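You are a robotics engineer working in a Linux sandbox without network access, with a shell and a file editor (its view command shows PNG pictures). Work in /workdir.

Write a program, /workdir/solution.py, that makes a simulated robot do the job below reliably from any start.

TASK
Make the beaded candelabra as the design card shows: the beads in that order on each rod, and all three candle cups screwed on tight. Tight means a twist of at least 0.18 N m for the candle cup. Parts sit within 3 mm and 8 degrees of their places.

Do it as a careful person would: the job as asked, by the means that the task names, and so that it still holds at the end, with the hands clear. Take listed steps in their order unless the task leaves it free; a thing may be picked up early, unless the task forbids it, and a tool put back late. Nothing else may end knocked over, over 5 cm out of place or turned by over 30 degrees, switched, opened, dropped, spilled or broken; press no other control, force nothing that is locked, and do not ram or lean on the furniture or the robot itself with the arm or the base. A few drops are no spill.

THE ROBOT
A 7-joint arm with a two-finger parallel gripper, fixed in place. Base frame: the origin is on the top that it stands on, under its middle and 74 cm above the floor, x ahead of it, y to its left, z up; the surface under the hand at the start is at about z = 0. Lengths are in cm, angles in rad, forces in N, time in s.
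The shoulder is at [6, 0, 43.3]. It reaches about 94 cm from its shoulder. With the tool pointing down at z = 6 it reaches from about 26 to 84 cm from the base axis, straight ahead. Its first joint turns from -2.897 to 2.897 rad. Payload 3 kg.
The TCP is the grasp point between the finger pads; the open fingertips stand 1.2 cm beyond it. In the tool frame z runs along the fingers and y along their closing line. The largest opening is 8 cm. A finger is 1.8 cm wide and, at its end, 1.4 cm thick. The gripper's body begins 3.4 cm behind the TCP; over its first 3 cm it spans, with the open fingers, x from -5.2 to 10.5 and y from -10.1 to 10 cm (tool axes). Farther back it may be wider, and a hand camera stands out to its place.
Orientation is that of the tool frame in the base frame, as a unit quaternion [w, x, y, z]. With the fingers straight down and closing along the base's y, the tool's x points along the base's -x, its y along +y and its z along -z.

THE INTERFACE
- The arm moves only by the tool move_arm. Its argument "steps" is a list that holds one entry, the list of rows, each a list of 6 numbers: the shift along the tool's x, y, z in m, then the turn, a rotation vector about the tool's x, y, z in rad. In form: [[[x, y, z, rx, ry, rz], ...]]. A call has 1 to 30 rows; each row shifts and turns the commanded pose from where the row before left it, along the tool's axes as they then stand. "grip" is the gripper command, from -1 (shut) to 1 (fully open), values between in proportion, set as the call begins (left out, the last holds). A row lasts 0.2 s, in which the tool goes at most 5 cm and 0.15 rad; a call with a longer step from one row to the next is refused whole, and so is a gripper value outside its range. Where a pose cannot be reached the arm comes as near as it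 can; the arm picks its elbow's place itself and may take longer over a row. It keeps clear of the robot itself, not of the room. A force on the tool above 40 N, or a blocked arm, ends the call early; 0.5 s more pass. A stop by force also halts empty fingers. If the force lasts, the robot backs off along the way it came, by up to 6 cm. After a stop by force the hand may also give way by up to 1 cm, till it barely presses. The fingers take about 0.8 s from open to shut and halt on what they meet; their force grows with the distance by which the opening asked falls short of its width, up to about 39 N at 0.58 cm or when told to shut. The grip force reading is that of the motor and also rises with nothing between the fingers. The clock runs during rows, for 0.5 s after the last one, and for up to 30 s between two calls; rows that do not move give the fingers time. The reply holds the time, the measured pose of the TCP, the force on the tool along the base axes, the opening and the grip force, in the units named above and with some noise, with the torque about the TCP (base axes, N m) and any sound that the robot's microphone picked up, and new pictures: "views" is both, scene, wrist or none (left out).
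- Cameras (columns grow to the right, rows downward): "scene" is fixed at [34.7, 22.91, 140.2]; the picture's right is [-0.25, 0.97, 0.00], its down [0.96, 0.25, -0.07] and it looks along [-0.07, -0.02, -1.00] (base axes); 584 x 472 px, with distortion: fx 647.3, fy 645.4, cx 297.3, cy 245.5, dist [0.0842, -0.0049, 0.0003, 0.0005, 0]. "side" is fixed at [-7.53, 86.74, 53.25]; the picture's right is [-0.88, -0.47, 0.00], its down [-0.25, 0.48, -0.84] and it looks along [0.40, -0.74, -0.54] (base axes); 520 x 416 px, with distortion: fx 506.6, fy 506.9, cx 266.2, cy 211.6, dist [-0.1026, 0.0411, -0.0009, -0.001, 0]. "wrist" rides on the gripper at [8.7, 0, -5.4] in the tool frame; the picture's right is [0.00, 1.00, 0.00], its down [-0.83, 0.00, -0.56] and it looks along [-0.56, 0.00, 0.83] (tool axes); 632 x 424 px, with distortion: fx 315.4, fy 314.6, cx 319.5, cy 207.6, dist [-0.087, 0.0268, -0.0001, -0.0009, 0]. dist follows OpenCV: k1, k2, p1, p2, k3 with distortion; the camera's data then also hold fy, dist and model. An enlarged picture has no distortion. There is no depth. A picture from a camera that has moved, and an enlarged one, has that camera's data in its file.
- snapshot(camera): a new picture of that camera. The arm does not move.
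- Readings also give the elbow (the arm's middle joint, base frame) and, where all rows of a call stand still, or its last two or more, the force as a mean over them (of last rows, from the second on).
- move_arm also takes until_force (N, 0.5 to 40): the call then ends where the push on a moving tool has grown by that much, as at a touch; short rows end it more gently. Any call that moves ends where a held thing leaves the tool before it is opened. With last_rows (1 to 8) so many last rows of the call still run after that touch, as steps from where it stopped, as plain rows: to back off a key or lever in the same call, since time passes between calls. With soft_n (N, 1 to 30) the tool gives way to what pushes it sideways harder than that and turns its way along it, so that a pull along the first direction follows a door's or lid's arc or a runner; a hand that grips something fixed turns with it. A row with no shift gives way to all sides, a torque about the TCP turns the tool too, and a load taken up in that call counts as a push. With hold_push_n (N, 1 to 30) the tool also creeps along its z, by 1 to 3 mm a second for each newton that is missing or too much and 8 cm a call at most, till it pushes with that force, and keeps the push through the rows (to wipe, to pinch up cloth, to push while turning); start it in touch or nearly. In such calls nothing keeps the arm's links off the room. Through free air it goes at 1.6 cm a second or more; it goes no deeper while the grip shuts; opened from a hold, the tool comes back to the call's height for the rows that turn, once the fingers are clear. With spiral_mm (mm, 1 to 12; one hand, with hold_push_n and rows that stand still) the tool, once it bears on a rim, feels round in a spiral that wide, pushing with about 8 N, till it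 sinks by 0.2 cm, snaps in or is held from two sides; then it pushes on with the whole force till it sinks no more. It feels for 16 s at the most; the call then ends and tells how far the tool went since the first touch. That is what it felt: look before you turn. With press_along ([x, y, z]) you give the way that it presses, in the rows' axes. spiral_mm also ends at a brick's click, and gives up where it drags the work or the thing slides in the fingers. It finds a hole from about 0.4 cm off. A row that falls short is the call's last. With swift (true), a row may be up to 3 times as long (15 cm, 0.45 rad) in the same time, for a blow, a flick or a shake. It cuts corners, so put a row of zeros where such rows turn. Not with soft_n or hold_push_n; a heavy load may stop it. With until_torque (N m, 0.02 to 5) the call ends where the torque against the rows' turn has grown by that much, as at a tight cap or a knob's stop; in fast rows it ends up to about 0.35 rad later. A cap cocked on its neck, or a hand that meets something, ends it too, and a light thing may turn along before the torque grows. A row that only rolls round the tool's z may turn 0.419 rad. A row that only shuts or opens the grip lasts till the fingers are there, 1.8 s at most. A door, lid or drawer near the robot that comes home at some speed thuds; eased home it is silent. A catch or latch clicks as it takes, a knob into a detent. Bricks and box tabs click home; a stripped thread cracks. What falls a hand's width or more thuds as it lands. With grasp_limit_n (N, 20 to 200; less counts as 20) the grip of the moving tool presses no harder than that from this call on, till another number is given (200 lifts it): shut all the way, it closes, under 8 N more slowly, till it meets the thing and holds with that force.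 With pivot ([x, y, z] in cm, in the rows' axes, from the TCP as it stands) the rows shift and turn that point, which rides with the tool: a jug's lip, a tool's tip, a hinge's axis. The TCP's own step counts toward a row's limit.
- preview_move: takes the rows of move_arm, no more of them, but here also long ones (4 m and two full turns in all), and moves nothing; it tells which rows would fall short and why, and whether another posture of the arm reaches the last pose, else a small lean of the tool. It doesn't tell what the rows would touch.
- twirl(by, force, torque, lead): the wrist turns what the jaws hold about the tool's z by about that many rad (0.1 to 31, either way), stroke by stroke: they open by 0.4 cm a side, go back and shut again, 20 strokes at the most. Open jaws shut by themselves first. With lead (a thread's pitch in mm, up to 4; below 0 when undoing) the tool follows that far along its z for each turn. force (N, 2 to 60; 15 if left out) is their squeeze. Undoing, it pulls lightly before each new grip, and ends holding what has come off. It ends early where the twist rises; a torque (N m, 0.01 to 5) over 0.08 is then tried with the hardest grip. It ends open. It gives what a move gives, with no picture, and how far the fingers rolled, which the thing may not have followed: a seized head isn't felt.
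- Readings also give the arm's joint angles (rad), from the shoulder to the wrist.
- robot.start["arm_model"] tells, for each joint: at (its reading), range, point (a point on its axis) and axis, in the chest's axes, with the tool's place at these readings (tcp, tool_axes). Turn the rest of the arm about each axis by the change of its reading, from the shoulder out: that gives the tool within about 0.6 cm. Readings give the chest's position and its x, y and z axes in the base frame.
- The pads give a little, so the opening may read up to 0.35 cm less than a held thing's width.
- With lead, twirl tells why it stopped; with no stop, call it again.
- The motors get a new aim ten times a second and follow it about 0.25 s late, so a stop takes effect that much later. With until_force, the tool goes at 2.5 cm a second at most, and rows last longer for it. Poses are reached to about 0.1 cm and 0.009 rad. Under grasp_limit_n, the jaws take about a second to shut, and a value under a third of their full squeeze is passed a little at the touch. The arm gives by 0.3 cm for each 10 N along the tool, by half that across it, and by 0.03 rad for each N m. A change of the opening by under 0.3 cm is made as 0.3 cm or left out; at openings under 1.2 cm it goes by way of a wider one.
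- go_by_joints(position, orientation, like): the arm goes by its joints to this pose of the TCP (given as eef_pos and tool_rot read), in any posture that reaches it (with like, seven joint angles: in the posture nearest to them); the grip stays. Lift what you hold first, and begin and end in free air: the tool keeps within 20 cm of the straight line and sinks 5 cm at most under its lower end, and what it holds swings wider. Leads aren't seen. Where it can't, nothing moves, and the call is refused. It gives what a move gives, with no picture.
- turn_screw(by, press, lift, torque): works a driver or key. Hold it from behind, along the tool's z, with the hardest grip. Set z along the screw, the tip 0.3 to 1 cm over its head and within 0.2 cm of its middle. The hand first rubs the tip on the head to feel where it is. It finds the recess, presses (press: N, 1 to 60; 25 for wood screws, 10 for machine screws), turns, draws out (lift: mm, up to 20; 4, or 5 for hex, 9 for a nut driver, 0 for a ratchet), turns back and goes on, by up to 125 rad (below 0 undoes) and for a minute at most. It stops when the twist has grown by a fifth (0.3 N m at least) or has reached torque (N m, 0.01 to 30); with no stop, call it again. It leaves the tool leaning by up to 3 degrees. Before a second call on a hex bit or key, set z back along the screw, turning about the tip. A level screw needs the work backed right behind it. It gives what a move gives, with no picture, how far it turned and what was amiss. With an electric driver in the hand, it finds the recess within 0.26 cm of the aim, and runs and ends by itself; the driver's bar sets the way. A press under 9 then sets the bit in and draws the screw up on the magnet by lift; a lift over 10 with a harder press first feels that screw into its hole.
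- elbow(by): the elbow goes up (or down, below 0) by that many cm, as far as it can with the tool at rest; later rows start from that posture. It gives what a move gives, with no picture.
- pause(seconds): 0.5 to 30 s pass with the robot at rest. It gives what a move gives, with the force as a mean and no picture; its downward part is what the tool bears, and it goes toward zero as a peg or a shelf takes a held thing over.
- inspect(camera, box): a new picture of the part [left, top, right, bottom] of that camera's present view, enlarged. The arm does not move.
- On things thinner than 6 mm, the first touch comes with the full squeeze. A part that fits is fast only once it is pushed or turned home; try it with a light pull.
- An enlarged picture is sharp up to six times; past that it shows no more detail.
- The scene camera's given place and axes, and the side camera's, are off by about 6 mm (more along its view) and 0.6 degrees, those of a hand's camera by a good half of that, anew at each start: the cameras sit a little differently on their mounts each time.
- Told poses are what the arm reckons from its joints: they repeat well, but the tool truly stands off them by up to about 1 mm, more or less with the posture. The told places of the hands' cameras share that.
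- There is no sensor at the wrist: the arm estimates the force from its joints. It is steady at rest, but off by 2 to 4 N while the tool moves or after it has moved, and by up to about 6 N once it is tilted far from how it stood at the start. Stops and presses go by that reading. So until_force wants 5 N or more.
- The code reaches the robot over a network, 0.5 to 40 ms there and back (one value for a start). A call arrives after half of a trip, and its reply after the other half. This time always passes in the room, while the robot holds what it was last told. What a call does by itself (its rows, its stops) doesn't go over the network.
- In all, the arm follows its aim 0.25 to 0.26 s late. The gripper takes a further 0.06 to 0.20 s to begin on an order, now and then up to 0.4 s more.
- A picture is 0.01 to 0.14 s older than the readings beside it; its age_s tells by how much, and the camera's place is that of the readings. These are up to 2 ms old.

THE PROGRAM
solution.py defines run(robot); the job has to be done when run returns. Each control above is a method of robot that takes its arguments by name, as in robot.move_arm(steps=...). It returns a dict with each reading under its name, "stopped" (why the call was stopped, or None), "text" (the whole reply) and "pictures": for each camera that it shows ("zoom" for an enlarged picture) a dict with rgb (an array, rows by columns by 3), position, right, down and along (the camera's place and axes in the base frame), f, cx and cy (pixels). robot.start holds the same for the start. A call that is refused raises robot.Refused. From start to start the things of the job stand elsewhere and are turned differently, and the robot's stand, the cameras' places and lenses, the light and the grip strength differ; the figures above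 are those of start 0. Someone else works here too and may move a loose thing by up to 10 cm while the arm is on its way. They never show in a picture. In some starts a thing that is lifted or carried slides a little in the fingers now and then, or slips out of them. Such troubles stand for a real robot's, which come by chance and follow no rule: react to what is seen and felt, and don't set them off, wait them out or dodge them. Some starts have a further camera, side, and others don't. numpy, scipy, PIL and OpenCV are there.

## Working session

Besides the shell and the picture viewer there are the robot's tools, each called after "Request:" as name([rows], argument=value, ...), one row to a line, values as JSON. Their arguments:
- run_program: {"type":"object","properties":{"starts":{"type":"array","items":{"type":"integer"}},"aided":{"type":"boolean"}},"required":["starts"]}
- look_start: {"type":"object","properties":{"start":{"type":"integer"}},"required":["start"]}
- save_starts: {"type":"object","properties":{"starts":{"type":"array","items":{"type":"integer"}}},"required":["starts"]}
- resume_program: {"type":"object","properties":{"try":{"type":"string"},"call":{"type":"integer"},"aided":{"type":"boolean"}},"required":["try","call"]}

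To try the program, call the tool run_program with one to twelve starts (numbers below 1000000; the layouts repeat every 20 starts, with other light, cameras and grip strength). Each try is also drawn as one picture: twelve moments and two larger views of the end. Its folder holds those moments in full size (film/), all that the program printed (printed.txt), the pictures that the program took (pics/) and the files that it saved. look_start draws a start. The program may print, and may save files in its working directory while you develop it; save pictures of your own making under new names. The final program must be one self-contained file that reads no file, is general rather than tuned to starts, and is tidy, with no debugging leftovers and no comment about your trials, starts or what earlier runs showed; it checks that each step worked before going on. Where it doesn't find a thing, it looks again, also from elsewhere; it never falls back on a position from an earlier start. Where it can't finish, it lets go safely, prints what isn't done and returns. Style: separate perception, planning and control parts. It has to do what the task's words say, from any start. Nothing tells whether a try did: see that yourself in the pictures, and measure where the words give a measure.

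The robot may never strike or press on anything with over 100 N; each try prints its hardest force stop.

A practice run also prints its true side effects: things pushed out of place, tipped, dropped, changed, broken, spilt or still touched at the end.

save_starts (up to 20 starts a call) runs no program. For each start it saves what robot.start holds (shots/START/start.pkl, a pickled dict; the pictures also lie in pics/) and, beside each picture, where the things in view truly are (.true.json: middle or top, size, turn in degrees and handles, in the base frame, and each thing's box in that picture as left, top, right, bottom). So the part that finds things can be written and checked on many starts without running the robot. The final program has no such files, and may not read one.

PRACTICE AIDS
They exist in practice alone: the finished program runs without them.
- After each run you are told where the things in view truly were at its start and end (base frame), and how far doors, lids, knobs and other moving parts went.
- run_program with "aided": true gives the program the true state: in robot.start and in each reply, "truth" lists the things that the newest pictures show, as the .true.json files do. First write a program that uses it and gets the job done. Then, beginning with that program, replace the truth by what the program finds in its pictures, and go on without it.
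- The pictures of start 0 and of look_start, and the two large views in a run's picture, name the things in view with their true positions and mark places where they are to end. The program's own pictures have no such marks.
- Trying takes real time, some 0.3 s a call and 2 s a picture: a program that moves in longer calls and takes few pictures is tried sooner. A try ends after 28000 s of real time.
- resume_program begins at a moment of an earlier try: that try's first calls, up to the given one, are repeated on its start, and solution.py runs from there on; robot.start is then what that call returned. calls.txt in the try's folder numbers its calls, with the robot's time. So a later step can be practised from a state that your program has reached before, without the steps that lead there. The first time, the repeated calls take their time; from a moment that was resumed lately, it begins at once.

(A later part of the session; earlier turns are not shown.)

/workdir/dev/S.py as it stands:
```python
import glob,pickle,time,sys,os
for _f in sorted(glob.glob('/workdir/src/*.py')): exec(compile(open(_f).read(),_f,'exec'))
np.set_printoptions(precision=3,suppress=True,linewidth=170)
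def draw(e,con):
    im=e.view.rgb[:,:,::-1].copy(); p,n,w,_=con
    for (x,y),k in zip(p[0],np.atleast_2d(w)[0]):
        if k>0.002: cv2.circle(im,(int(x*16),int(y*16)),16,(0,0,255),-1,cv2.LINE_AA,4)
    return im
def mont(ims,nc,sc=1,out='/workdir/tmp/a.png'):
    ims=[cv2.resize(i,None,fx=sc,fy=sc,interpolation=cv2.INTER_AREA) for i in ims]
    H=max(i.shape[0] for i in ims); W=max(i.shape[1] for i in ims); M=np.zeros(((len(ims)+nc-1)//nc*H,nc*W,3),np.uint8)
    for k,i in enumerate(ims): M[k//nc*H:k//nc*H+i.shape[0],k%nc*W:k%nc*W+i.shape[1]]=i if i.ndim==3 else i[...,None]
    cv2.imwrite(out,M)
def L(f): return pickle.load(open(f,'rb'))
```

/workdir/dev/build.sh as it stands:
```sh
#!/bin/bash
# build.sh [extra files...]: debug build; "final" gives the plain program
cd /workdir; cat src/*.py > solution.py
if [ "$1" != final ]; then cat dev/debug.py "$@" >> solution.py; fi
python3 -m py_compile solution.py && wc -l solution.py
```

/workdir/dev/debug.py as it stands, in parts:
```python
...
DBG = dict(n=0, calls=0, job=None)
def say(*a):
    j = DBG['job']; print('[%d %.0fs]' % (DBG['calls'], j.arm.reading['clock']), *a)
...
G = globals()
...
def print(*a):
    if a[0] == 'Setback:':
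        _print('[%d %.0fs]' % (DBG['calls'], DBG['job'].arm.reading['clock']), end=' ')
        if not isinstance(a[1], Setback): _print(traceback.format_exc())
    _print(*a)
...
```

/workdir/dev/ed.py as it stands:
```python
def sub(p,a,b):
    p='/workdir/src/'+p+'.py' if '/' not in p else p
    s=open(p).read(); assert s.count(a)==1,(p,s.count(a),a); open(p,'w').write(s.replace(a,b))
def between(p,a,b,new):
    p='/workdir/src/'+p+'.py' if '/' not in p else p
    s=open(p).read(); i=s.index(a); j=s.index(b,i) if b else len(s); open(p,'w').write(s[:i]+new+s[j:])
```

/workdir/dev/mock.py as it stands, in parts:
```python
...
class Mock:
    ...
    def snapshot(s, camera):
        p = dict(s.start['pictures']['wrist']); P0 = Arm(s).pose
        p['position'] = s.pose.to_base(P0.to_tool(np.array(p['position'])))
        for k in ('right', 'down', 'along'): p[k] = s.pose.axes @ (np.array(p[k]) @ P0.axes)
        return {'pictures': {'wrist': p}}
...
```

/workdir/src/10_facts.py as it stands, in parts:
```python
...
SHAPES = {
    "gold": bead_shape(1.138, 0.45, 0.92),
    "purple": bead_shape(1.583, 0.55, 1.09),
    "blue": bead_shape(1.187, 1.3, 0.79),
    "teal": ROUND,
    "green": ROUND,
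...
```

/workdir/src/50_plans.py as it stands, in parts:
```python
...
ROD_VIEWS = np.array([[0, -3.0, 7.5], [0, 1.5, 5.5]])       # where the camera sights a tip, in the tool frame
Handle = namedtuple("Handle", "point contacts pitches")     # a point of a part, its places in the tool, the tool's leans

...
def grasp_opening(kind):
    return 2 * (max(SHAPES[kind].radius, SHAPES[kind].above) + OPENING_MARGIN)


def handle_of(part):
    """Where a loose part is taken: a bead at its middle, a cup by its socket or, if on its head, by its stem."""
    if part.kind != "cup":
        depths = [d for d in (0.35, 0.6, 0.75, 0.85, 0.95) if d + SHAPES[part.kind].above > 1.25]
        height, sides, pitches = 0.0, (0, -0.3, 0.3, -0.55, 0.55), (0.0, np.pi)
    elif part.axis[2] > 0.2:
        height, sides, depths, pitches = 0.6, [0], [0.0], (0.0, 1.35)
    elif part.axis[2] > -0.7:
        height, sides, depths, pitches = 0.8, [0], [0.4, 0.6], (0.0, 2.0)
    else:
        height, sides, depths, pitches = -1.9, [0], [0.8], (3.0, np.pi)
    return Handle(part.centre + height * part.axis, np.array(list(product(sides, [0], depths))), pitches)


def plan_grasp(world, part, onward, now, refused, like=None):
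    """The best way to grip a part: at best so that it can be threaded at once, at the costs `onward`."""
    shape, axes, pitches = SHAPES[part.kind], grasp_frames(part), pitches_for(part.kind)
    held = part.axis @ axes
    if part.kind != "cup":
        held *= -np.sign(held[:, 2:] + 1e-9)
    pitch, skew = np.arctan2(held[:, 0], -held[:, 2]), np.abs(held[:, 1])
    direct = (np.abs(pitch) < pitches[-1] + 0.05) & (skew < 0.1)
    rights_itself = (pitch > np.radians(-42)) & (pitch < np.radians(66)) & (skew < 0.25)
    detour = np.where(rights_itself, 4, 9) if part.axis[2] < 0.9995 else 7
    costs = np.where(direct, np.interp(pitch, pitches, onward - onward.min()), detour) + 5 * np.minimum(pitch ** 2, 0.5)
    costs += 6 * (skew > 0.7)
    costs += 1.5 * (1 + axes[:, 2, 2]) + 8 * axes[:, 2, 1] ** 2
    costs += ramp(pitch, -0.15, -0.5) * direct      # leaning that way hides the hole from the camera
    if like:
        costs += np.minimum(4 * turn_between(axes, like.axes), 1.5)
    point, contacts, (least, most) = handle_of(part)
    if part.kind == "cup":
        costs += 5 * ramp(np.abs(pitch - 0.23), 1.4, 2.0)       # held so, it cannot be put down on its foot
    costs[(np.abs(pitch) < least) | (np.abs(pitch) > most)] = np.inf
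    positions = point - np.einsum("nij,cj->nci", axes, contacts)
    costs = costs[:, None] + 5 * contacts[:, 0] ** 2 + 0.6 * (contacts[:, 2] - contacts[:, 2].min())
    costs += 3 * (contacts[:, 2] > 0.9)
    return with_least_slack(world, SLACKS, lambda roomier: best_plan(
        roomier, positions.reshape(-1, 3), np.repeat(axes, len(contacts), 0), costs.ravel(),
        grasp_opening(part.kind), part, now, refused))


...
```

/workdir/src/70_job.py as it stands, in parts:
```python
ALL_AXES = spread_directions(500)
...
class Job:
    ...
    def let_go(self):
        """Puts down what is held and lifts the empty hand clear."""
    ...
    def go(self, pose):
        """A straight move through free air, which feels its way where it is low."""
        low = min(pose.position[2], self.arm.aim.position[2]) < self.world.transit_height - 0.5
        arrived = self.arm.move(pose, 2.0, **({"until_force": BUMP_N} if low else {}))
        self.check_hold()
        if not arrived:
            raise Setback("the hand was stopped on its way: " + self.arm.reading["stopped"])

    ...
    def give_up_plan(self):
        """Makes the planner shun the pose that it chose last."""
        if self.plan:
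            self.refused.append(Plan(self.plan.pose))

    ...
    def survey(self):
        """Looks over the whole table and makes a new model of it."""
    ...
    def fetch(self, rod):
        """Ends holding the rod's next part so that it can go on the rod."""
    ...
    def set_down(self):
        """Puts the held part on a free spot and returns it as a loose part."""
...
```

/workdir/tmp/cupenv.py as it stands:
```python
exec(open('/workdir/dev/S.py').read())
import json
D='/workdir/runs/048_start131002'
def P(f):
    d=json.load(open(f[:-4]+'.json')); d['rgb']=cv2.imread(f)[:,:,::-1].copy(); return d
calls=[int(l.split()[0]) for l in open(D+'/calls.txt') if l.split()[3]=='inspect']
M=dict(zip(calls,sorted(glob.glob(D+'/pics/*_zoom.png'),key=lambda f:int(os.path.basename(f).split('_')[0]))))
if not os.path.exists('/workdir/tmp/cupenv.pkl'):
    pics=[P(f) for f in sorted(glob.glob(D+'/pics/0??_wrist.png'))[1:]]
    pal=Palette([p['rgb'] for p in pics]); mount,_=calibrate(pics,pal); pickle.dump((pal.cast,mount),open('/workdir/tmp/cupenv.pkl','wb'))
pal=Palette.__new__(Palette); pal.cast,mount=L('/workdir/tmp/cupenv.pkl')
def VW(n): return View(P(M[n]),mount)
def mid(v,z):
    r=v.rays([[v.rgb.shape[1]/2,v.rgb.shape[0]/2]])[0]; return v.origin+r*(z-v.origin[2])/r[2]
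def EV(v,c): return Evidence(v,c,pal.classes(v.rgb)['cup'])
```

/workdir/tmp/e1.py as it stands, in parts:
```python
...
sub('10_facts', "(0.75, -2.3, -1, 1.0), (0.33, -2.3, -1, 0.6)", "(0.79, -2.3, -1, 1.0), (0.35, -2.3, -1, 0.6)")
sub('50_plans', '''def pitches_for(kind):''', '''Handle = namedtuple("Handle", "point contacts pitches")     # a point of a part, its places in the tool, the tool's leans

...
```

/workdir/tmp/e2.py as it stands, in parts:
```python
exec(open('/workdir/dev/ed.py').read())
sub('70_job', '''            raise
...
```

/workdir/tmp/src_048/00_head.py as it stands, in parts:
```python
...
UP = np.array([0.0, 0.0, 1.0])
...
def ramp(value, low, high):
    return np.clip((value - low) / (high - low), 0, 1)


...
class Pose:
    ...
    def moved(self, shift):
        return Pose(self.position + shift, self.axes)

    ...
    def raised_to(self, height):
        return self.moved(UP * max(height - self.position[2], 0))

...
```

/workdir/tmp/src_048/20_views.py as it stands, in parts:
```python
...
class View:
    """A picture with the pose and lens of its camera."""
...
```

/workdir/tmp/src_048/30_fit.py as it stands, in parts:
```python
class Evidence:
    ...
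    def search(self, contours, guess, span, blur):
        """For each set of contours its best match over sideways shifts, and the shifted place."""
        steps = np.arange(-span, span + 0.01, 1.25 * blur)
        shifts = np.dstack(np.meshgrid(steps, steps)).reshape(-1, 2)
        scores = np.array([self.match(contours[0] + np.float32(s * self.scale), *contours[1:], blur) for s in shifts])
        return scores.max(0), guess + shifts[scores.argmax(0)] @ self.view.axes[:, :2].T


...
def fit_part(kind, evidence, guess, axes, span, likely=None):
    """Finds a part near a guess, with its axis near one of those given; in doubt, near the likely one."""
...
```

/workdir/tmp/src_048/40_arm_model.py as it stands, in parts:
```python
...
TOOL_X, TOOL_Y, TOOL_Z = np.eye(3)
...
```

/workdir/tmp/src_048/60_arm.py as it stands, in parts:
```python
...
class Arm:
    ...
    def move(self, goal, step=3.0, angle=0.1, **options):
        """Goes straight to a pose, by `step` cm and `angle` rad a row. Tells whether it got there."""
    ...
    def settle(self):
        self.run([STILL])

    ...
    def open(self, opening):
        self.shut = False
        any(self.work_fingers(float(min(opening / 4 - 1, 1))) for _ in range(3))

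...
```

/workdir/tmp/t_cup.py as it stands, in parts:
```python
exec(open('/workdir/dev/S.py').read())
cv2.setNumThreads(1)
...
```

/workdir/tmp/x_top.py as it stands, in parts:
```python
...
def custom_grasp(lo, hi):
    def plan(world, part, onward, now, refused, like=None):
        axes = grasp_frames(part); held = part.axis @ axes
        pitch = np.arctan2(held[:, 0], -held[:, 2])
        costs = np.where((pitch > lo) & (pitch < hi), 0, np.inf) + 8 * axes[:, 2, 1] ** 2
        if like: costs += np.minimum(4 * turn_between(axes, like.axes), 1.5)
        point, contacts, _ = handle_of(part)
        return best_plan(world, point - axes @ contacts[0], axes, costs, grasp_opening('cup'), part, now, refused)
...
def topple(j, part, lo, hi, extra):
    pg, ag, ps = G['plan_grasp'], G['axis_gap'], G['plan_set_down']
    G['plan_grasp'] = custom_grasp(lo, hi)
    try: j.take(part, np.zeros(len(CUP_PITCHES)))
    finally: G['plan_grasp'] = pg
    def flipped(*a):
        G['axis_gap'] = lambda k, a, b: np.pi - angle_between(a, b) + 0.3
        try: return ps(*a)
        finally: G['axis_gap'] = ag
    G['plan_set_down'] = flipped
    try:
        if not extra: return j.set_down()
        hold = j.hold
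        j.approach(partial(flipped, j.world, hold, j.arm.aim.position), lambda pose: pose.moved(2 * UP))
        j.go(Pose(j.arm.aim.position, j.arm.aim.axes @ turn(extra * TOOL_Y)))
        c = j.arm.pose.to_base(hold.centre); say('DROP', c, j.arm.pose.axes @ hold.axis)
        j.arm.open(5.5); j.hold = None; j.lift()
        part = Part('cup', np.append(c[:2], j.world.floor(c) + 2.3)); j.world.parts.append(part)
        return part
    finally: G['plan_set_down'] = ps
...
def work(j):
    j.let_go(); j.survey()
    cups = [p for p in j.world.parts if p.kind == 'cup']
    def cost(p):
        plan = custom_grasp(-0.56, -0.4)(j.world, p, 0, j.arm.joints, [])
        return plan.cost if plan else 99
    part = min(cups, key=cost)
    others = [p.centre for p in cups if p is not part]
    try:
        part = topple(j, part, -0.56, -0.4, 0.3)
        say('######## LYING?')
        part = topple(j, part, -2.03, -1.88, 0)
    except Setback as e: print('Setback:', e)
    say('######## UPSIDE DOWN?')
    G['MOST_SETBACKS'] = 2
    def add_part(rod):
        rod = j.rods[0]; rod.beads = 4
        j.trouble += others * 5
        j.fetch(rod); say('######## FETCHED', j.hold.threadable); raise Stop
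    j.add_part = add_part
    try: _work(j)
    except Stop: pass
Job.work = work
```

Request:
resume_program(try="048_start131002", call=1)

```text
start 131002: the program ran to its end; ended at 358 s after 359 calls; force stops 0; side effects: none; picture: runs/051_start131002/film.png
truly, at the start (base frame, cm): candelabra base middle [30.8, -3.6, 7.5], turned -14.0 degrees; spacer bead middle [53.2, 13.4, 1.3], turned -72.0 degrees; round bead middle [49.2, 19.5, 2.1], turned 82.0 degrees; barrel bead middle [57.4, 18.1, 2.1], turned 122.0 degrees; spacer bead middle [41.4, 12.6, 1.3], turned 162.0 degrees; spacer bead middle [6.3, -21.7, 1.3], turned -39.0 degrees; round bead middle [1.0, -41.9, 1.3], turned 46.0 degrees; barrel bead middle [11.6, -17.3, 2.1], turned -68.0 degrees; spacer bead middle [22.1, -31.1, 1.3], turned -75.0 degrees; spacer bead middle [-0.1, -24.5, 0.5], turned 25.0 degrees; round bead middle [53.1, 23.0, 2.1], turned 82.0 degrees; disc bead middle [24.5, -26.0, 1.4], turned -107.0 degrees; barrel bead middle [45.7, 7.8, 2.1], turned 162.0 degrees; disc bead middle [16.6, -28.9, 1.4], turned -117.0 degrees; round bead middle [45.3, 16.1, 2.1], turned -118.0 degrees; spacer bead middle [14.2, -24.0, 1.3], turned 171.0 degrees
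truly, at the end (base frame, cm): candelabra base middle [30.8, -3.6, 7.5], turned -14.0 degrees; spacer bead middle [53.2, 13.4, 1.3], turned -72.0 degrees; round bead middle [49.2, 19.5, 2.1], turned 82.0 degrees; barrel bead middle [57.4, 18.1, 2.1], turned 122.0 degrees; spacer bead middle [41.4, 12.6, 1.3], turned 162.0 degrees; spacer bead middle [6.3, -21.7, 1.3], turned -39.0 degrees; round bead middle [1.0, -41.9, 1.3], turned 46.0 degrees; barrel bead middle [11.6, -17.3, 2.1], turned -68.0 degrees; spacer bead middle [22.1, -31.1, 1.3], turned -75.0 degrees; spacer bead middle [-0.1, -24.5, 0.5], turned 25.0 degrees; round bead middle [53.1, 23.0, 2.1], turned 82.0 degrees; disc bead middle [24.5, -26.0, 1.4], turned -107.0 degrees; barrel bead middle [45.7, 7.8, 2.1], turned 162.0 degrees; disc bead middle [16.6, -28.9, 1.4], turned -117.0 degrees; round bead middle [45.3, 16.1, 2.1], turned -118.0 degrees; spacer bead middle [14.2, -24.0, 1.3], turned 171.0 degrees
55  2.78] d [ 0.55  0.59 -0.32] ax [-0.98  0.2  -0.1 ] sc 0.23 0.5s
[357 355s] d016 fit cup n1 c [55.57  5.24  3.18] d [1.55 0.28 0.08] ax [ 0.67 -0.5   0.55] sc 0.13 1.7s
[357 355s] Setback: the cup part is not where it was
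Not done: the cup of the first outer rod is not on; the middle rod lacks the beads gold, green, purple, blue, purple, green, gold; the cup of the middle rod is not on; the second outer rod lacks the beads gold, teal, blue, gold; the cup of the second outer rod is not on
                                                                                                                                                                                                                                                                                                                                                                                                                                                                                                                                                                                                                                                                                                                                                                                                                                                                                                                                                                                                                                                                                                                                                                                                                                                                                                                                                                                                                                                                                                                                                                                                                                                                                                                                                                                                                                                                                                                                                                                                                                                                                END
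```

```bash
cd /workdir && cp tmp/solution_048.py solution.py; cut -c1-190 runs/051_start131002/printed.txt | head -130
```

```text
[76 57s] base [30.91 -3.64] 166.4 sc 0.93 mount [-0.15  0.04 -0.55 -0.   -0.   -0.  ] purple(24,-26)0.98 gold(22,-31)0.97 gold(14,-24)0.97 gold(42,12)0.97 gold(6,-22)0.96 green(46,16)0.96 cu
[85 74s] d002 fit cup n1 c [50.6   1.25  3.16] d [-0.15 -0.    0.06] ax [ 0.01 -0.01  1.  ] sc 3.11 0.5s
[90 81s] d003 fit cup n2 c [50.58  1.27  3.16] d [ 0.02 -0.01  0.05] ax [ 0.01 -0.01  1.  ] sc 3.09 0.5s
[93 86s] creep True left [-0.01 -0.01  0.03] of 0.00 F [-1.6, 0.3, 2.7] tilt 0.004
[99 92s] d004 fit cup n1 c [50.5   1.28 18.5 ] d [ 0.02 -0.03 -0.05] ax [-0.01  0.02  1.  ] sc 1.09 0.2s
[99 92s] hold [0.18 0.02 0.61] [-0.44 -0.01 -0.9 ] was [0.27 0.   0.57] [-0.42  0.   -0.91] gap 2.51
[99 92s] plan_set_down [52.58  3.14  3.34] yaw 15 pitch 55 roll 0 cost 26.0 q [ 0.1  0.7  0.   1.7 -0.1  1.7 -0.1] 0.0s
[106 106s] DROP [51.98  3.05  5.34] [ 0.96  0.25 -0.14]
[109 110s] ######## LYING?
[110 111s] plan_look [51.98  3.05 20.1 ] yaw -0 pitch 0 roll 0 cost 0.2 q [ 0.1  0.2 -0.   2.5  0.   0.4  0.1] 0.0s
[118 118s] d005 fit cup n1 c [52.68  2.96  3.33] d [ 0.7  -0.09  0.23] ax [ 0.88  0.29 -0.37] sc 1.89 0.5s
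[123 125s] d006 fit cup n2 c [52.84  2.95  2.76] d [ 0.16 -0.01 -0.57] ax [ 0.88  0.29 -0.37] sc 2.07 0.5s
[126 130s] creep True left [-0.02 -0.04 -0.02] of 0.00 F [-1.0, 0.1, 2.3] tilt 0.002
[132 137s] d007 fit cup n1 c [52.83  3.07 18.96] d [-0.09 -0.03 -0.03] ax [ 0.88  0.28 -0.39] sc 2.67 0.2s
[132 137s] hold [0.81 0.01 0.11] [-0.92 -0.01  0.4 ] was [0.71 0.   0.08] [-0.93  0.    0.37] gap 2.43
[132 137s] plan_set_down [55.99  6.31  2.38] yaw -90 pitch 40 roll 0 cost 2.4 q [-0.1  0.4  0.1  2.3  1.   0.8  0.7] 0.0s
[139 150s] creep True left [-0.03 -0.    0.05] of 0.00 F [-1.5, 0.2, 2.4] tilt 0.003
[142 154s] ######## UPSIDE DOWN?
[220 212s] base [30.91 -3.64] 166.4 sc 0.93 mount [-0.14  0.06 -0.54 -0.   -0.   -0.  ] purple(24,-26)0.98 gold(22,-31)0.97 gold(14,-24)0.97 gold(42,12)0.97 gold(6,-22)0.96 green(46,16)0.96 
[220 212s] ==== fetch cup first outer
[220 212s] onward [0.4 0.3 0.9 0.6 0.7 0.5 0.3]
[221 220s] plan_grasp [57.25  8.    3.7 ] yaw 45 pitch 0 roll 0 cost 0.6 q [ 0.1  0.3  0.   2.3 -0.   0.5 -0.6] 0.0s
[230 229s] d009 fit cup n1 c [56.9   8.4   2.93] d [-0.35  0.4  -0.17] ax [-0.23  0.67  0.7 ] sc 0.29 0.5s
[232 230s] d010 fit cup n1 c [56.46  8.64  2.85] d [-0.79  0.64 -0.25] ax [0.19 0.64 0.74] sc 0.32 1.7s
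[232 230s] Setback: the cup part is not where it was
[309 289s] base [30.91 -3.65] 166.4 sc 0.93 mount [-0.15  0.05 -0.53 -0.   -0.   -0.  ] purple(24,-26)0.98 gold(22,-31)0.97 gold(14,-24)0.97 gold(42,12)0.97 gold(6,-22)0.96 cup(15,-36)0.96 g
[309 289s] ==== fetch cup first outer
[309 289s] onward [0.4 0.3 0.9 0.6 0.7 0.5 0.3]
[310 297s] plan_grasp [57.25  8.    3.7 ] yaw 5 pitch 0 roll 0 cost 0.6 q [ 0.2  0.3 -0.   2.3  0.   0.5  0.1] 0.0s
[319 306s] d012 fit cup n1 c [57.    7.75  2.55] d [-0.25 -0.25 -0.55] ax [-0.14 -0.91 -0.38] sc 1.50 0.5s
[319 306s] plan_grasp [56.93  6.92  2.5 ] yaw 81 pitch -15 roll 0 cost 12.9 q [-0.2  0.3  0.3  2.4  0.4  0.4 -1.7] 0.0s
[320 307s] plan_grasp [56.93  6.92  2.5 ] yaw 81 pitch -15 roll 0 cost 14.4 q [-0.2  0.3  0.3  2.4  0.4  0.4 -1.7] 0.0s
[327 318s] d013 fit cup n2 c [57.    7.75  2.46] d [-0.06 -0.    0.04] ax [-0.14 -0.91 -0.38] sc 2.20 0.5s
[327 318s] plan_grasp [56.88  6.93  2.52] yaw 82 pitch -15 roll 0 cost 12.8 q [-0.3  0.3  0.4  2.4  0.4  0.4 -1.7] 0.0s
[330 322s] creep True left [0.   0.05 0.05] of 0.00 F [-0.8, 0.6, 2.1] tilt 0.003
[336 328s] d014 fit cup n1 c [57.05  7.71 18.96] d [ 0.08  0.04 -0.03] ax [-0.13 -0.92 -0.38] sc 2.58 0.3s
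[336 328s] hold [-0.72 -0.05  0.32] [ 0.99 -0.    0.12] was [-0.73  0.    0.33] [0.99 0.   0.13] gap 2.45
[336 328s] plan_set_down [54.05  5.28  4.  ] yaw -90 pitch 45 roll 0 cost 2.3 q [-0.1  0.4  0.   2.3  1.1  0.9  0.6] 0.0s
[344 343s] creep True left [ 0.01 -0.04  0.02] of 0.00 F [-0.5, -1.3, 2.0] tilt 0.004
[348 348s] plan_grasp [54.01  4.96  3.7 ] yaw -75 pitch 0 roll 0 cost 0.5 q [ 0.1  0.3 -0.   2.5  0.   0.4  1.4] 0.0s
[355 353s] d015 fit cup n1 c [54.56  5.55  2.78] d [ 0.55  0.59 -0.32] ax [-0.98  0.2  -0.1 ] sc 0.23 0.5s
[357 355s] d016 fit cup n1 c [55.57  5.24  3.18] d [1.55 0.28 0.08] ax [ 0.67 -0.5   0.55] sc 0.13 1.7s
[357 355s] Setback: the cup part is not where it was
Not done: the cup of the first outer rod is not on; the middle rod lacks the beads gold, green, purple, blue, purple, green, gold; the cup of the middle rod is not on; the second outer rod l
                                                                                                                                                                                              
```

```bash
cd /workdir && cat > tmp/t3.py <<'EOF'
exec(open('/workdir/dev/S.py').read())
D=sys.argv[1]
ims=[]
for n in sys.argv[2:]:
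    d=L(D+'/d%03d_fit.pkl'%int(n)); im=cv2.imdecode(d['views'][-1]['png'],1)[:,:,::-1].copy(); cv2.putText(im,n,(10,30),0,1,(0,0,255),2); ims.append(im)
mont(ims,3,0.7)
EOF
python3 tmp/t3.py runs/051_start131002 5 7 9 10 12 13 14 15 16; grep -o 'cup([-0-9,]*)[0-9.]*' runs/051_start131002/printed.txt | tr '\n' ' '
```

```text
cup(15,-36)0.96 cup(51,1)0.93 cup(62,12)0.89 cup(15,-36)0.96 cup(62,12)0.87 cup(57,8)0.67 cup(15,-36)0.96 cup(62,12)0.87 cup(57,8)0.67 
```

View /workdir/tmp/a.png

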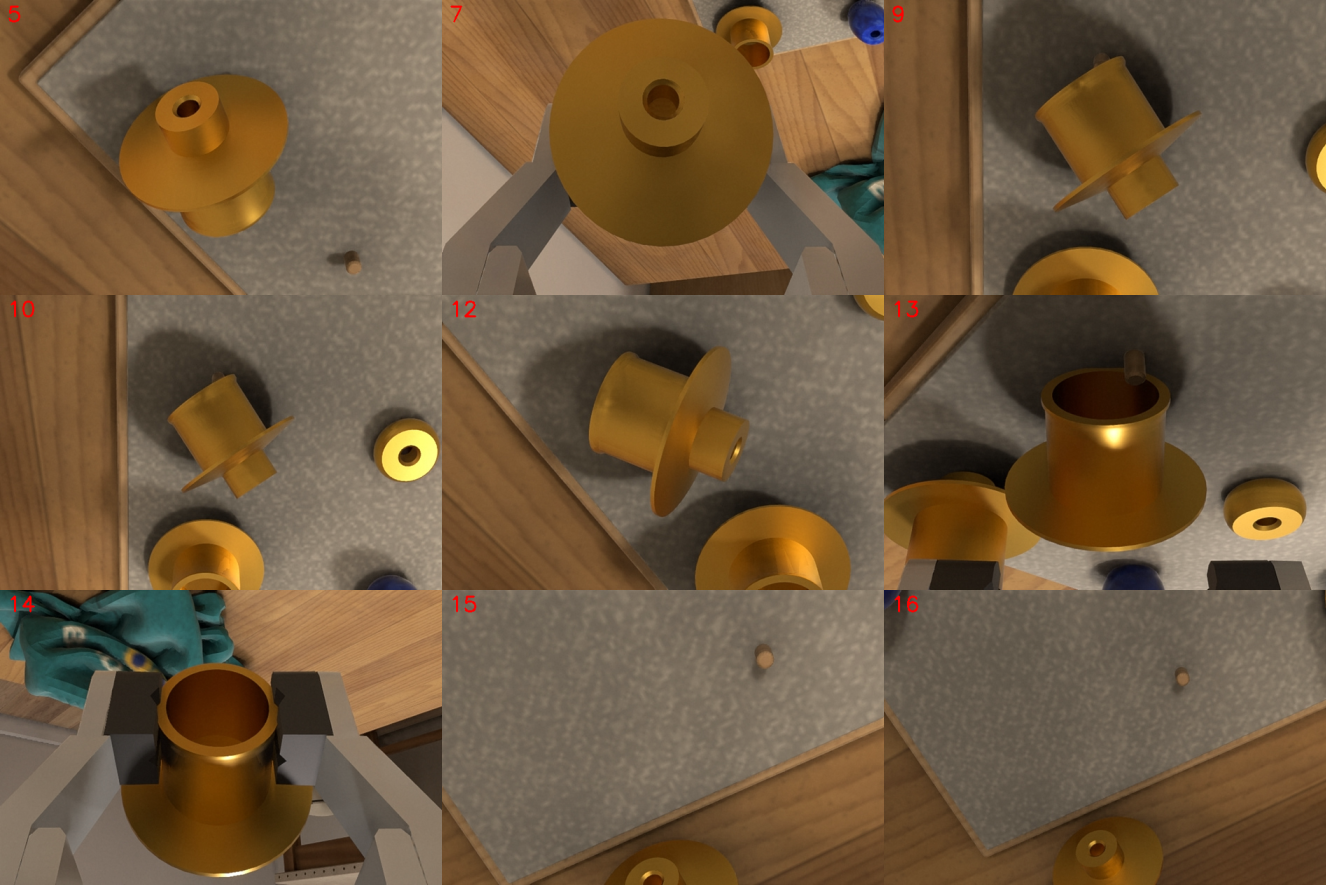

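```bash
cd /workdir && cat > tmp/e3.py <<'EOF'
exec(open('/workdir/dev/ed.py').read())
sub('50_plans', '''Handle = namedtuple("Handle", "point contacts pitches")     # a point of a part, its places in the tool, the tool's leans''',
 '''Handle = namedtuple("Handle", "point contacts pitch leeway")    # a point to grip, its places in the tool, the lean''')
between('50_plans', '''def handle_of(part):''', '''def plan_grasp(''', '''def handle_of(part):
    """Where a loose part is taken: a bead at its middle, a cup by its socket or, if on its head, by its stem."""
    if part.kind != "cup":
        depths = [d for d in (0.35, 0.6, 0.75, 0.85, 0.95) if d + SHAPES[part.kind].above > 1.25]
        return Handle(part.centre, np.array(list(product((0, -0.3, 0.3, -0.55, 0.55), [0], depths))), 0.0, np.pi)
    if part.axis[2] > 0.2:
        return Handle(part.centre + 0.6 * part.axis, np.zeros((1, 3)), 0.0, 1.35)
    if part.axis[2] > -0.7:
        return Handle(part.centre + 0.8 * part.axis, np.outer([0.4, 0.6], TOOL_Z), 1.5, 0.5)
    return Handle(part.centre - 1.9 * part.axis, np.outer([0.8], TOOL_Z), np.pi, 0.14)


''')
between('50_plans', '''    point, contacts, (least, most)''', '''    costs = costs[:, None] + 5 * contacts''', '''    if part.kind == "cup":
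        costs += 5 * ramp(np.abs(pitch), 1.6, 2.2)      # held so, it cannot be put down on its foot
    point, contacts, aimed_pitch, leeway = handle_of(part)
    costs[np.cos(pitch - aimed_pitch) < np.cos(leeway)] = np.inf
    positions = point - np.einsum("nij,cj->nci", axes, contacts)
''')
EOF
python3 tmp/e3.py; awk 'length>120' src/*.py
python3 - <<'EOF'
s=open('/workdir/tmp/x_top.py').read()
s=s.replace("point, contacts, _ = handle_of(part)","point, contacts = handle_of(part)[:2]")
s=s.replace("        if not extra: return j.set_down()\n","""        if not extra:
            DBG['wide'] = 6.0
            try: return j.set_down()
            finally: DBG.pop('wide')
""")
s=s[:s.index("    G['MOST_SETBACKS']")]+'''    rod = j.rods[0]; rod.beads = 4
    j.trouble += others * 5
    for k in range(3):
        try:
            j.fetch(rod); say('######## FETCHED', j.hold.threadable); break
        except Setback as e:
            print('Setback:', e); j.give_up_plan(); j.let_go()
            if k == 1: j.survey()
Job.work = work
def snap(j, tag):
    j.arm.settle()
    p = j.arm.robot.snapshot(camera='wrist')['pictures']['wrist']['rgb']
    cv2.imwrite('s%03d_%s.png' % (DBG['calls'], tag), np.ascontiguousarray(p[60:400, 120:520, ::-1]))
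def release(j, kind, height=0.0):
    snap(j, 'a')
    j.arm.open(DBG.get('wide', grasp_opening(kind) + 0.3)); j.hold = None
    snap(j, 'b')
    j.go(j.arm.aim.moved(2.5 * UP))
    snap(j, 'c')
    j.arm.move(j.arm.aim.raised_to(max(height, j.world.transit_height)))
    snap(j, 'd')
Job.release = release
'''
open('/workdir/tmp/x_top2.py','w').write(s)
EOF
bash dev/build.sh tmp/x_top2.py
```

```text
2325 solution.py
```

Request:
resume_program(try="048_start131002", call=1)

```text
start 131002: the program ran to its end; ended at 324 s after 288 calls; force stops 0; side effects: none; picture: runs/052_start131002/film.png
truly, at the start (base frame, cm): candelabra base middle [30.8, -3.6, 7.5], turned -14.0 degrees; spacer bead middle [53.2, 13.4, 1.3], turned -72.0 degrees; round bead middle [49.2, 19.5, 2.1], turned 82.0 degrees; barrel bead middle [57.4, 18.1, 2.1], turned 122.0 degrees; spacer bead middle [41.4, 12.6, 1.3], turned 162.0 degrees; spacer bead middle [6.3, -21.7, 1.3], turned -39.0 degrees; round bead middle [1.0, -41.9, 1.3], turned 46.0 degrees; barrel bead middle [11.6, -17.3, 2.1], turned -68.0 degrees; spacer bead middle [22.1, -31.1, 1.3], turned -75.0 degrees; spacer bead middle [-0.1, -24.5, 0.5], turned 25.0 degrees; round bead middle [53.1, 23.0, 2.1], turned 82.0 degrees; disc bead middle [24.5, -26.0, 1.4], turned -107.0 degrees; barrel bead middle [45.7, 7.8, 2.1], turned 162.0 degrees; disc bead middle [16.6, -28.9, 1.4], turned -117.0 degrees; round bead middle [45.3, 16.1, 2.1], turned -118.0 degrees; spacer bead middle [14.2, -24.0, 1.3], turned 171.0 degrees
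truly, at the end (base frame, cm): candelabra base middle [30.8, -3.6, 7.5], turned -14.0 degrees; spacer bead middle [53.2, 13.4, 1.3], turned -72.0 degrees; round bead middle [49.2, 19.5, 2.1], turned 82.0 degrees; barrel bead middle [57.4, 18.1, 2.1], turned 122.0 degrees; spacer bead middle [41.4, 12.6, 1.3], turned 162.0 degrees; spacer bead middle [6.3, -21.7, 1.3], turned -39.0 degrees; round bead middle [1.0, -41.9, 1.3], turned 46.0 degrees; barrel bead middle [11.6, -17.3, 2.1], turned -68.0 degrees; spacer bead middle [22.1, -31.1, 1.3], turned -75.0 degrees; spacer bead middle [-0.1, -24.5, 0.5], turned 25.0 degrees; round bead middle [53.1, 23.0, 2.1], turned 82.0 degrees; disc bead middle [24.5, -26.0, 1.4], turned -107.0 degrees; barrel bead middle [45.7, 7.8, 2.1], turned 162.0 degrees; disc bead middle [16.6, -28.9, 1.4], turned -117.0 degrees; round bead middle [45.3, 16.1, 2.1], turned -118.0 degrees; spacer bead middle [14.2, -24.0, 1.3], turned 171.0 degrees
###### FETCHED True
[265 297s] plan_set_down [51.99  3.01  3.65] yaw -75 pitch -5 roll 0 cost 0.7 q [ 0.2  0.2 -0.2  2.5 -0.1  0.4  1.5] 0.0s
[275 316s] creep False left [0.06 0.11 0.03] of 0.00 F [-0.8, 0.2, 2.5] tilt 0.004
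Not done: the cup of the first outer rod is not on; the middle rod lacks the beads gold, green, purple, blue, purple, green, gold; the cup of the middle rod is not on; the second outer rod lacks the beads gold, teal, blue, gold; the cup of the second outer rod is not on
                                                                                                                                                                                                                                                                                                                                                                                                                                                                                                                                                                                                                                                                                                                                                                                                                                                                                                                                                                                                                                                                                                                                                                                                                                                                                                                                                                                                                                                                                                                                                                                                                                                                                                                                                                                                                                                                                                                                                                                                                                                                                END
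```

```bash
cd /workdir && cp tmp/solution_048.py solution.py; cut -c1-170 runs/052_start131002/printed.txt | head -130; python3 - <<'EOF'
exec(open('/workdir/dev/S.py').read())
ims=[]
for f in sorted(glob.glob('/workdir/runs/052_start131002/s[0-9]*.png')):
    im=cv2.imread(f); cv2.putText(im,f[-10:-4],(10,30),0,1,(0,0,255),2); ims.append(im)
mont(ims,4,0.85)
EOF
```

```text
[76 59s] base [30.9  -3.65] 166.4 sc 0.93 mount [-0.15  0.06 -0.54 -0.   -0.   -0.  ] purple(24,-26)0.98 gold(22,-31)0.97 gold(14,-24)0.97 gold(42,12)0.97 green(46,16)0.9
[85 76s] d002 fit cup n1 c [50.59  1.24  3.16] d [-0.16 -0.01  0.06] ax [ 0.01 -0.01  1.  ] sc 3.12 0.5s
[90 84s] d003 fit cup n2 c [50.59  1.24  3.21] d [ 0.04 -0.03  0.11] ax [ 0.01 -0.    1.  ] sc 3.09 0.5s
[93 89s] creep True left [ 0.02  0.01 -0.01] of 0.00 F [-2.6, -1.0, 0.7] tilt 0.004
[99 95s] d004 fit cup n1 c [50.43  1.3  18.46] d [-0.01  0.03  0.  ] ax [-0.    0.01  1.  ] sc 1.05 0.3s
[99 95s] hold [0.21 0.01 0.54] [-0.43 -0.01 -0.9 ] was [0.24 0.   0.54] [-0.42  0.   -0.91] gap 2.51
[99 95s] plan_set_down [52.54  3.14  3.29] yaw 15 pitch 55 roll 0 cost 26.5 q [ 0.1  0.7  0.   1.7 -0.1  1.7 -0.1] 0.0s
[107 110s] DROP [51.98  3.01  5.28] [ 0.96  0.25 -0.13]
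[110 114s] ######## LYING?
[111 116s] plan_look [51.98  3.01 20.1 ] yaw -0 pitch 0 roll 0 cost 0.2 q [ 0.1  0.2 -0.   2.5  0.   0.4  0.1] 0.0s
[119 122s] d005 fit cup n1 c [52.78  2.35  3.19] d [ 0.8  -0.66  0.09] ax [ 0.77  0.49 -0.42] sc 1.67 0.5s
[125 130s] d006 fit cup n2 c [53.11  2.17  2.59] d [ 0.33 -0.17 -0.6 ] ax [ 0.81  0.44 -0.39] sc 2.14 0.5s
[128 136s] creep True left [-0.02 -0.06 -0.06] of 0.00 F [0.2, -0.6, 1.9] tilt 0.003
[134 142s] d007 fit cup n1 c [53.09  2.24 19.  ] d [ 0.01 -0.06 -0.09] ax [ 0.81  0.44 -0.4 ] sc 2.64 0.2s
[134 142s] hold [ 0.8  -0.02  0.18] [-0.95  0.    0.32] was [0.72 0.   0.09] [-0.95  0.    0.31] gap 2.45
[134 142s] plan_set_down [52.35  3.64  2.38] yaw 60 pitch 40 roll 0 cost 2.1 q [ 0.2  0.4  0.   2.1 -0.5  1.1 -0.4] 0.0s
[140 153s] creep True left [0.01 0.03 0.01] of 0.00 F [-0.9, -0.5, 1.0] tilt 0.002
[151 160s] ######## UPSIDE DOWN?
[151 160s] ==== fetch cup first outer
[151 160s] onward [0.5 0.4 0.4 0.7 0.7 0.5 0.2]
[152 162s] plan_grasp [52.01  3.03  3.7 ] yaw 145 pitch -5 roll 0 cost 0.6 q [-0.   0.2  0.1  2.5  0.1  0.5 -2.5] 0.0s
[160 170s] d008 fit cup n1 c [52.7   3.63  2.91] d [ 0.69  0.6  -0.19] ax [-0.04 -0.13 -0.99] sc 0.91 0.5s
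[160 170s] plan_grasp [52.77  3.87  5.59] yaw 73 pitch 0 roll 0 cost 16.6 q [ 0.1  0.2 -0.   2.5  0.   0.4 -1.2] 0.0s
[161 171s] plan_grasp [52.89  3.91  5.58] yaw 142 pitch -5 roll 7 cost 17.3 q [ 0.1  0.3 -0.   2.4 -0.   0.6 -2.3] 0.0s
[165 176s] d009 fit cup n2 c [52.55  4.15  2.14] d [-0.14  0.52 -0.77] ax [ 0.02 -0.02 -1.  ] sc 1.99 0.5s
[165 176s] plan_grasp [52.5   4.17  4.63] yaw 140 pitch -5 roll 0 cost 17.2 q [-0.   0.3  0.1  2.5  0.1  0.5 -2.4] 0.0s
[168 181s] creep True left [-0.05 -0.05  0.03] of 0.00 F [0.7, 0.7, 1.4] tilt 0.005
[172 186s] plan_set_down [58.01  5.84  3.9 ] yaw -30 pitch 55 roll 0 cost 28.4 q [-0.1  0.8  0.   1.6  0.4  1.7  0.3] 0.1s
[181 202s] creep True left [0.05 0.02 0.19] of 0.00 F [-2.3, 1.5, 7.3] tilt 0.008
[193 211s] plan_grasp [56.05  7.03  3.7 ] yaw 145 pitch -5 roll 0 cost 0.6 q [ 0.1  0.3  0.   2.3  0.1  0.5 -2.5] 0.0s
[202 220s] d010 fit cup n1 c [55.99  7.15  2.88] d [-0.06  0.11 -0.22] ax [-0.85  0.48 -0.21] sc 2.59 0.5s
[202 220s] plan_grasp [55.15  7.59  2.92] yaw -28 pitch -10 roll 5 cost 12.1 q [ 0.3  0.3 -0.1  2.5 -0.1  0.1  0.7] 0.0s
[203 221s] plan_grasp [55.15  7.59  2.92] yaw -28 pitch -10 roll 5 cost 13.6 q [ 0.3  0.3 -0.1  2.5 -0.1  0.1  0.7] 0.0s
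[212 235s] d011 fit cup n2 c [55.98  7.21  2.79] d [0.06 0.01 0.09] ax [-0.85  0.48 -0.21] sc 2.88 0.5s
[212 235s] plan_grasp [55.23  7.59  2.99] yaw -28 pitch -10 roll 5 cost 11.9 q [ 0.3  0.3 -0.1  2.5 -0.1  0.1  0.7] 0.0s
[215 239s] creep True left [-0.05 -0.02 -0.05] of 0.00 F [0.6, 0.7, 3.1] tilt 0.005
[221 246s] d012 fit cup n1 c [55.86  7.16 18.94] d [0.02 0.07 0.07] ax [-0.86  0.47 -0.21] sc 2.58 0.3s
[221 246s] hold [-0.84  0.06  0.28] [ 1.   -0.01  0.03] was [-0.84  0.    0.34] [ 1.   -0.    0.03] gap 2.46
[221 246s] plan_set_down [53.94  5.4   4.01] yaw -90 pitch 45 roll 0 cost 1.7 q [-0.1  0.4  0.   2.3  1.1  0.9  0.6] 0.0s
[228 259s] creep True left [-0.06 -0.02 -0.02] of 0.00 F [-0.4, -2.3, 1.8] tilt 0.002
[240 267s] plan_grasp [53.94  4.98  3.7 ] yaw 145 pitch -5 roll 0 cost 0.6 q [-0.   0.3  0.1  2.4  0.1  0.5 -2.5] 0.0s
[249 276s] d013 fit cup n1 c [54.09  3.66  2.83] d [ 0.15 -1.32 -0.27] ax [0.3  0.14 0.94] sc 0.70 0.5s
[251 278s] d014 fit cup n1 c [53.96  3.23  3.21] d [ 0.02 -1.75  0.11] ax [ 0. -0.  1.] sc 2.66 1.7s
[251 278s] plan_grasp [53.92  3.25  3.7 ] yaw 145 pitch -5 roll 0 cost 0.4 q [-0.   0.3  0.1  2.4  0.1  0.5 -2.5] 0.0s
[252 280s] plan_grasp [53.92  3.25  3.7 ] yaw 145 pitch -5 roll 0 cost 0.4 q [-0.   0.3  0.1  2.4  0.1  0.5 -2.5] 0.0s
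[256 286s] d015 fit cup n2 c [53.97  3.23  3.23] d [ 0.05 -0.02  0.12] ax [ 0.01 -0.    1.  ] sc 3.10 0.5s
[256 286s] plan_grasp [53.91  3.26  3.73] yaw 145 pitch -5 roll 0 cost 0.4 q [-0.   0.3  0.1  2.4  0.1  0.5 -2.5] 0.0s
[259 291s] creep True left [-0.02  0.01 -0.05] of 0.00 F [-0.1, -2.1, 2.5] tilt 0.005
[265 297s] d016 fit cup n1 c [53.84  3.3  18.6 ] d [ 0.02 -0.01  0.  ] ax [ 0.01 -0.    1.  ] sc 2.77 0.3s
[265 297s] hold [0.03 0.01 0.55] [-0.08  0.   -1.  ] was [0.07 0.   0.54] [-0.09  0.   -1.  ] gap 2.51
[265 297s] plan_threading [39.18 -5.64 12.35] yaw -180 pitch -5 roll 0 cost 0.9 q [ 0.1 -0.  -0.3  2.9 -0.1  0.4 -3.3] 0.0s
[265 297s] ######## FETCHED True
[265 297s] plan_set_down [51.99  3.01  3.65] yaw -75 pitch -5 roll 0 cost 0.7 q [ 0.2  0.2 -0.2  2.5 -0.1  0.4  1.5] 0.0s
[275 316s] creep False left [0.06 0.11 0.03] of 0.00 F [-0.8, 0.2, 2.5] tilt 0.004
Not done: the cup of the first outer rod is not on; the middle rod lacks the beads gold, green, purple, blue, purple, green, gold; the cup of the middle rod is not on; th
                                                                                                                                                                          
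```

View /workdir/tmp/a.png

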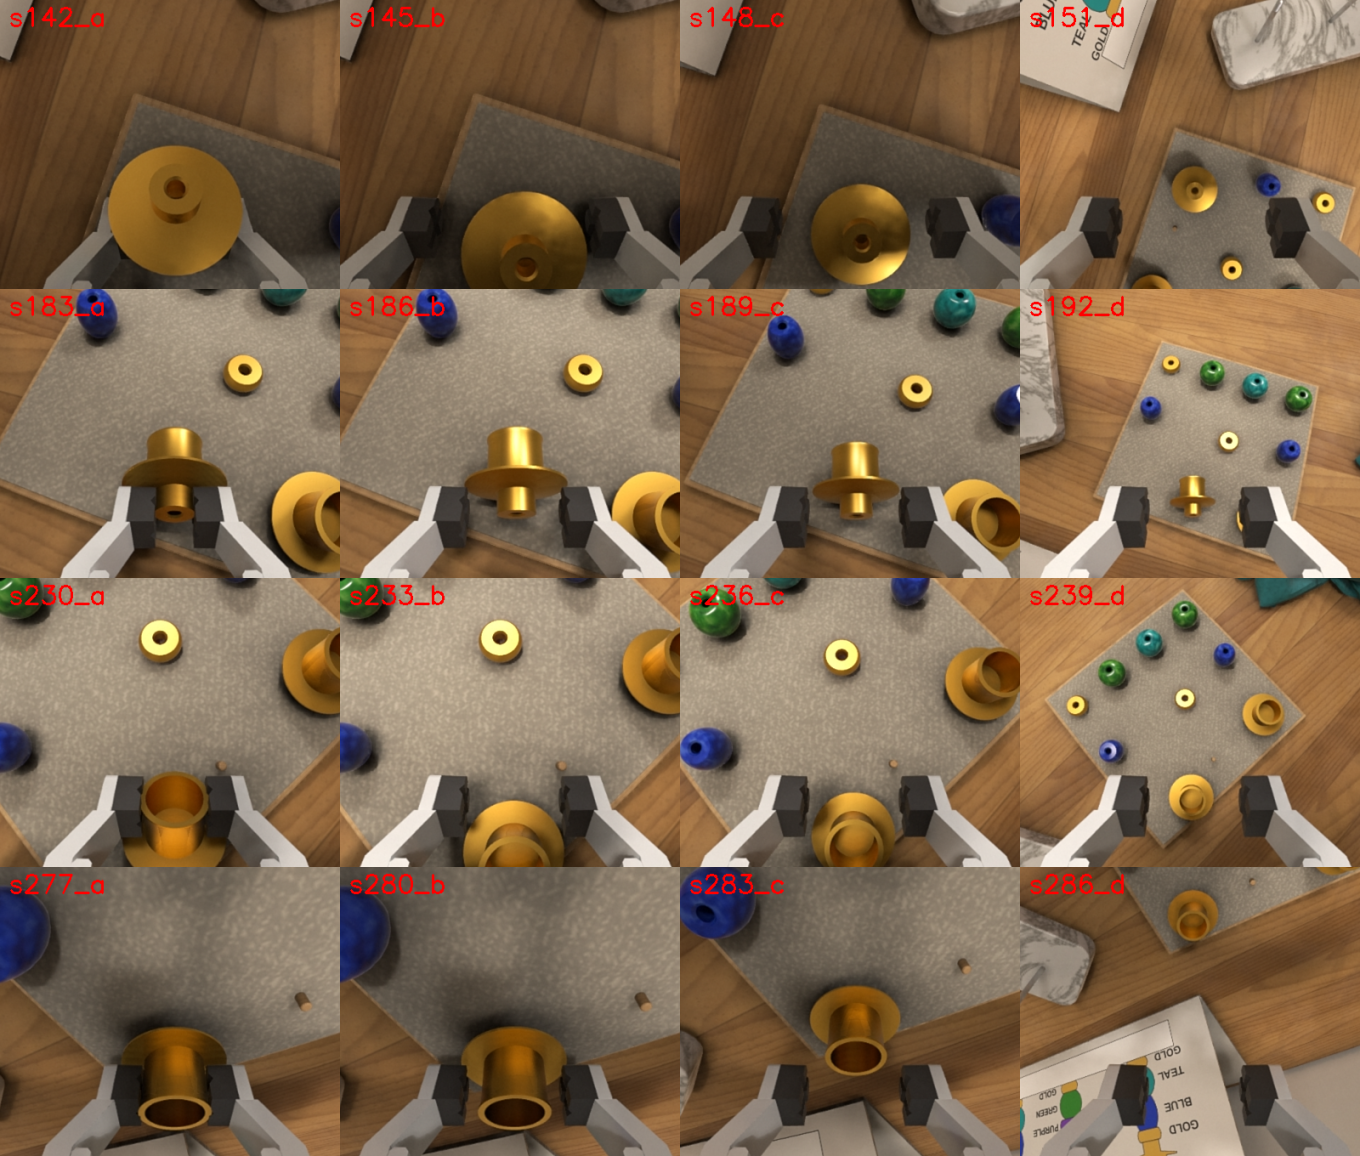

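```bash
cd /workdir && cat > tmp/t4.py <<'EOF'
exec(open('/workdir/tmp/cupenv.py').read())
def unpack(d):
    v=View.__new__(View); v.__dict__.update(origin=d['origin'],axes=d['axes'],focal=d['focal'],centre=d['centre'],rgb=cv2.imdecode(d['png'],1),dist=np.zeros(5))
    return v
for D,n in (('052',8),('052',5),('052',13),('051',12),('051',10)):
    d=L('/workdir/runs/%s_start131002/d%03d_fit.pkl'%(D,n)); v=unpack(d['views'][-1])
    for dz in (0,-0.7):
        g=d['guess']+dz*UP
        f=fit_part('cup',[EV(v,d['guess'])],g,ALL_AXES,2.0); print(D,n,dz,f.centre,f.axis,'%.2f'%f.score)
for n in [c for c in M if 1360<c<1378 or 1480<c<1495 or 1785<c<1800 or 1900<c<1914]:
    v=VW(n); c=mid(v,3.1)
    for dz in (0,-0.7):
        f=fit_part('cup',[EV(v,c)],c+dz*UP,ALL_AXES,2.0); print(n,c,dz,f.centre,f.axis,'%.2f'%f.score)
import re,collections
S=collections.defaultdict(list)
for f in glob.glob('/workdir/runs/040_*/printed.txt'):
    ls=[l for l in open(f) if ' fit ' in l]
    for a,b in zip(ls,ls[1:]):
        if ' n1 ' in a and ' n2 ' in b: S[a.split()[4]].append(float(re.search(r'sc (\S+)',a)[1]))
for k,s in S.items(): print(k,len(s),np.sort(s)[:5],np.median(s))
EOF
time python3 tmp/t4.py
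```

```text
052 8 0 [52.688  4.094  2.476] [ 0.032  0.007 -0.999] 1.92
052 8 -0.7 [52.527  4.144  2.183] [ 0.015 -0.013 -1.   ] 2.76
052 5 0 [52.774  2.349  3.207] [ 0.767  0.492 -0.412] 1.63
052 5 -0.7 [52.989  2.277  2.778] [ 0.782  0.474 -0.404] 2.18
052 13 0 [53.967  3.222  3.236] [ 0.007 -0.003  1.   ] 2.68
052 13 -0.7 [53.636  3.362  2.151] [-0.027  0.047  0.999] 1.42
051 12 0 [57.011  7.751  2.538] [-0.142 -0.914 -0.379] 1.50
051 12 -0.7 [57.042  7.754  2.462] [-0.141 -0.914 -0.38 ] 1.63
051 10 0 [57.483  6.379  2.296] [ 0.806 -0.023  0.591] 0.33
051 10 -0.7 [57.689  6.475  1.805] [0.817 0.018 0.577] 0.37
1369 [67.451  9.131  3.1  ] 0 [67.459  8.897  2.174] [ 0.003 -0.048 -0.999] 1.48
1369 [67.451  9.131  3.1  ] -0.7 [67.478  9.246  1.604] [-0.008 -0.023 -1.   ] 2.36
1374 [67.526  9.726  3.1  ] 0 [67.415  8.779  1.865] [ 0.001 -0.068 -0.998] 1.17
1374 [67.526  9.726  3.1  ] -0.7 [67.472  9.348  1.361] [-0.006 -0.02  -1.   ] 2.48
1484 [56.442  9.012  3.1  ] 0 [55.945  8.736  2.311] [-0.005 -0.02  -1.   ] 2.63
1484 [56.442  9.012  3.1  ] -0.7 [55.958  8.864  2.116] [-0.004 -0.004 -1.   ] 2.99
1489 [55.758  9.502  3.1  ] 0 [55.969  8.908  1.987] [ 0.001 -0.008 -1.   ] 3.00
1489 [55.758  9.502  3.1  ] -0.7 [55.967  8.908  1.991] [-0.    -0.006 -1.   ] 2.91
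1786 [55.573  9.329  3.1  ] 0 [56.508  8.645  3.149] [ 0.767 -0.405  0.497] 1.06
1786 [55.573  9.329  3.1  ] -0.7 [55.992  8.898  2.026] [ 0.004 -0.009 -1.   ] 3.01
1795 [56.03   8.902  3.1  ] 0 [56.137  9.194  2.115] [ 0.026 -0.01  -1.   ] 1.42
1795 [56.03   8.902  3.1  ] -0.7 [56.002  8.954  1.985] [ 0.006  0.01  -1.   ] 2.53
1905 [56.218  9.372  3.1  ] 0 [56.283  9.079  2.555] [ 0.022  0.035 -0.999] 1.63
1905 [56.218  9.372  3.1  ] -0.7 [56.144  8.955  2.173] [ 0.016  0.007 -1.   ] 2.61
1910 [55.403  8.415  3.1  ] 0 [56.121  8.954  2.09 ] [ 0.016  0.006 -1.   ] 2.46
1910 [55.403  8.415  3.1  ] -0.7 [56.046  8.921  2.01 ] [ 0.009 -0.    -1.   ] 2.80
gold 81 [1.77 2.01 2.02 2.06 2.07] 2.31
teal 26 [1.73 1.75 1.75 1.77 1.78] 1.92
blue 41 [1.22 1.61 1.77 1.87 1.88] 1.97
green 34 [1.28 1.29 1.29 1.54 1.78] 1.875
purple 24 [1.72 1.77 1.78 1.79 1.8 ] 1.85
cup 39 [2.36 2.81 2.86 2.88 2.89] 3.03
real	0m47.372s
user	0m47.426s
sys	0m0.124s
```

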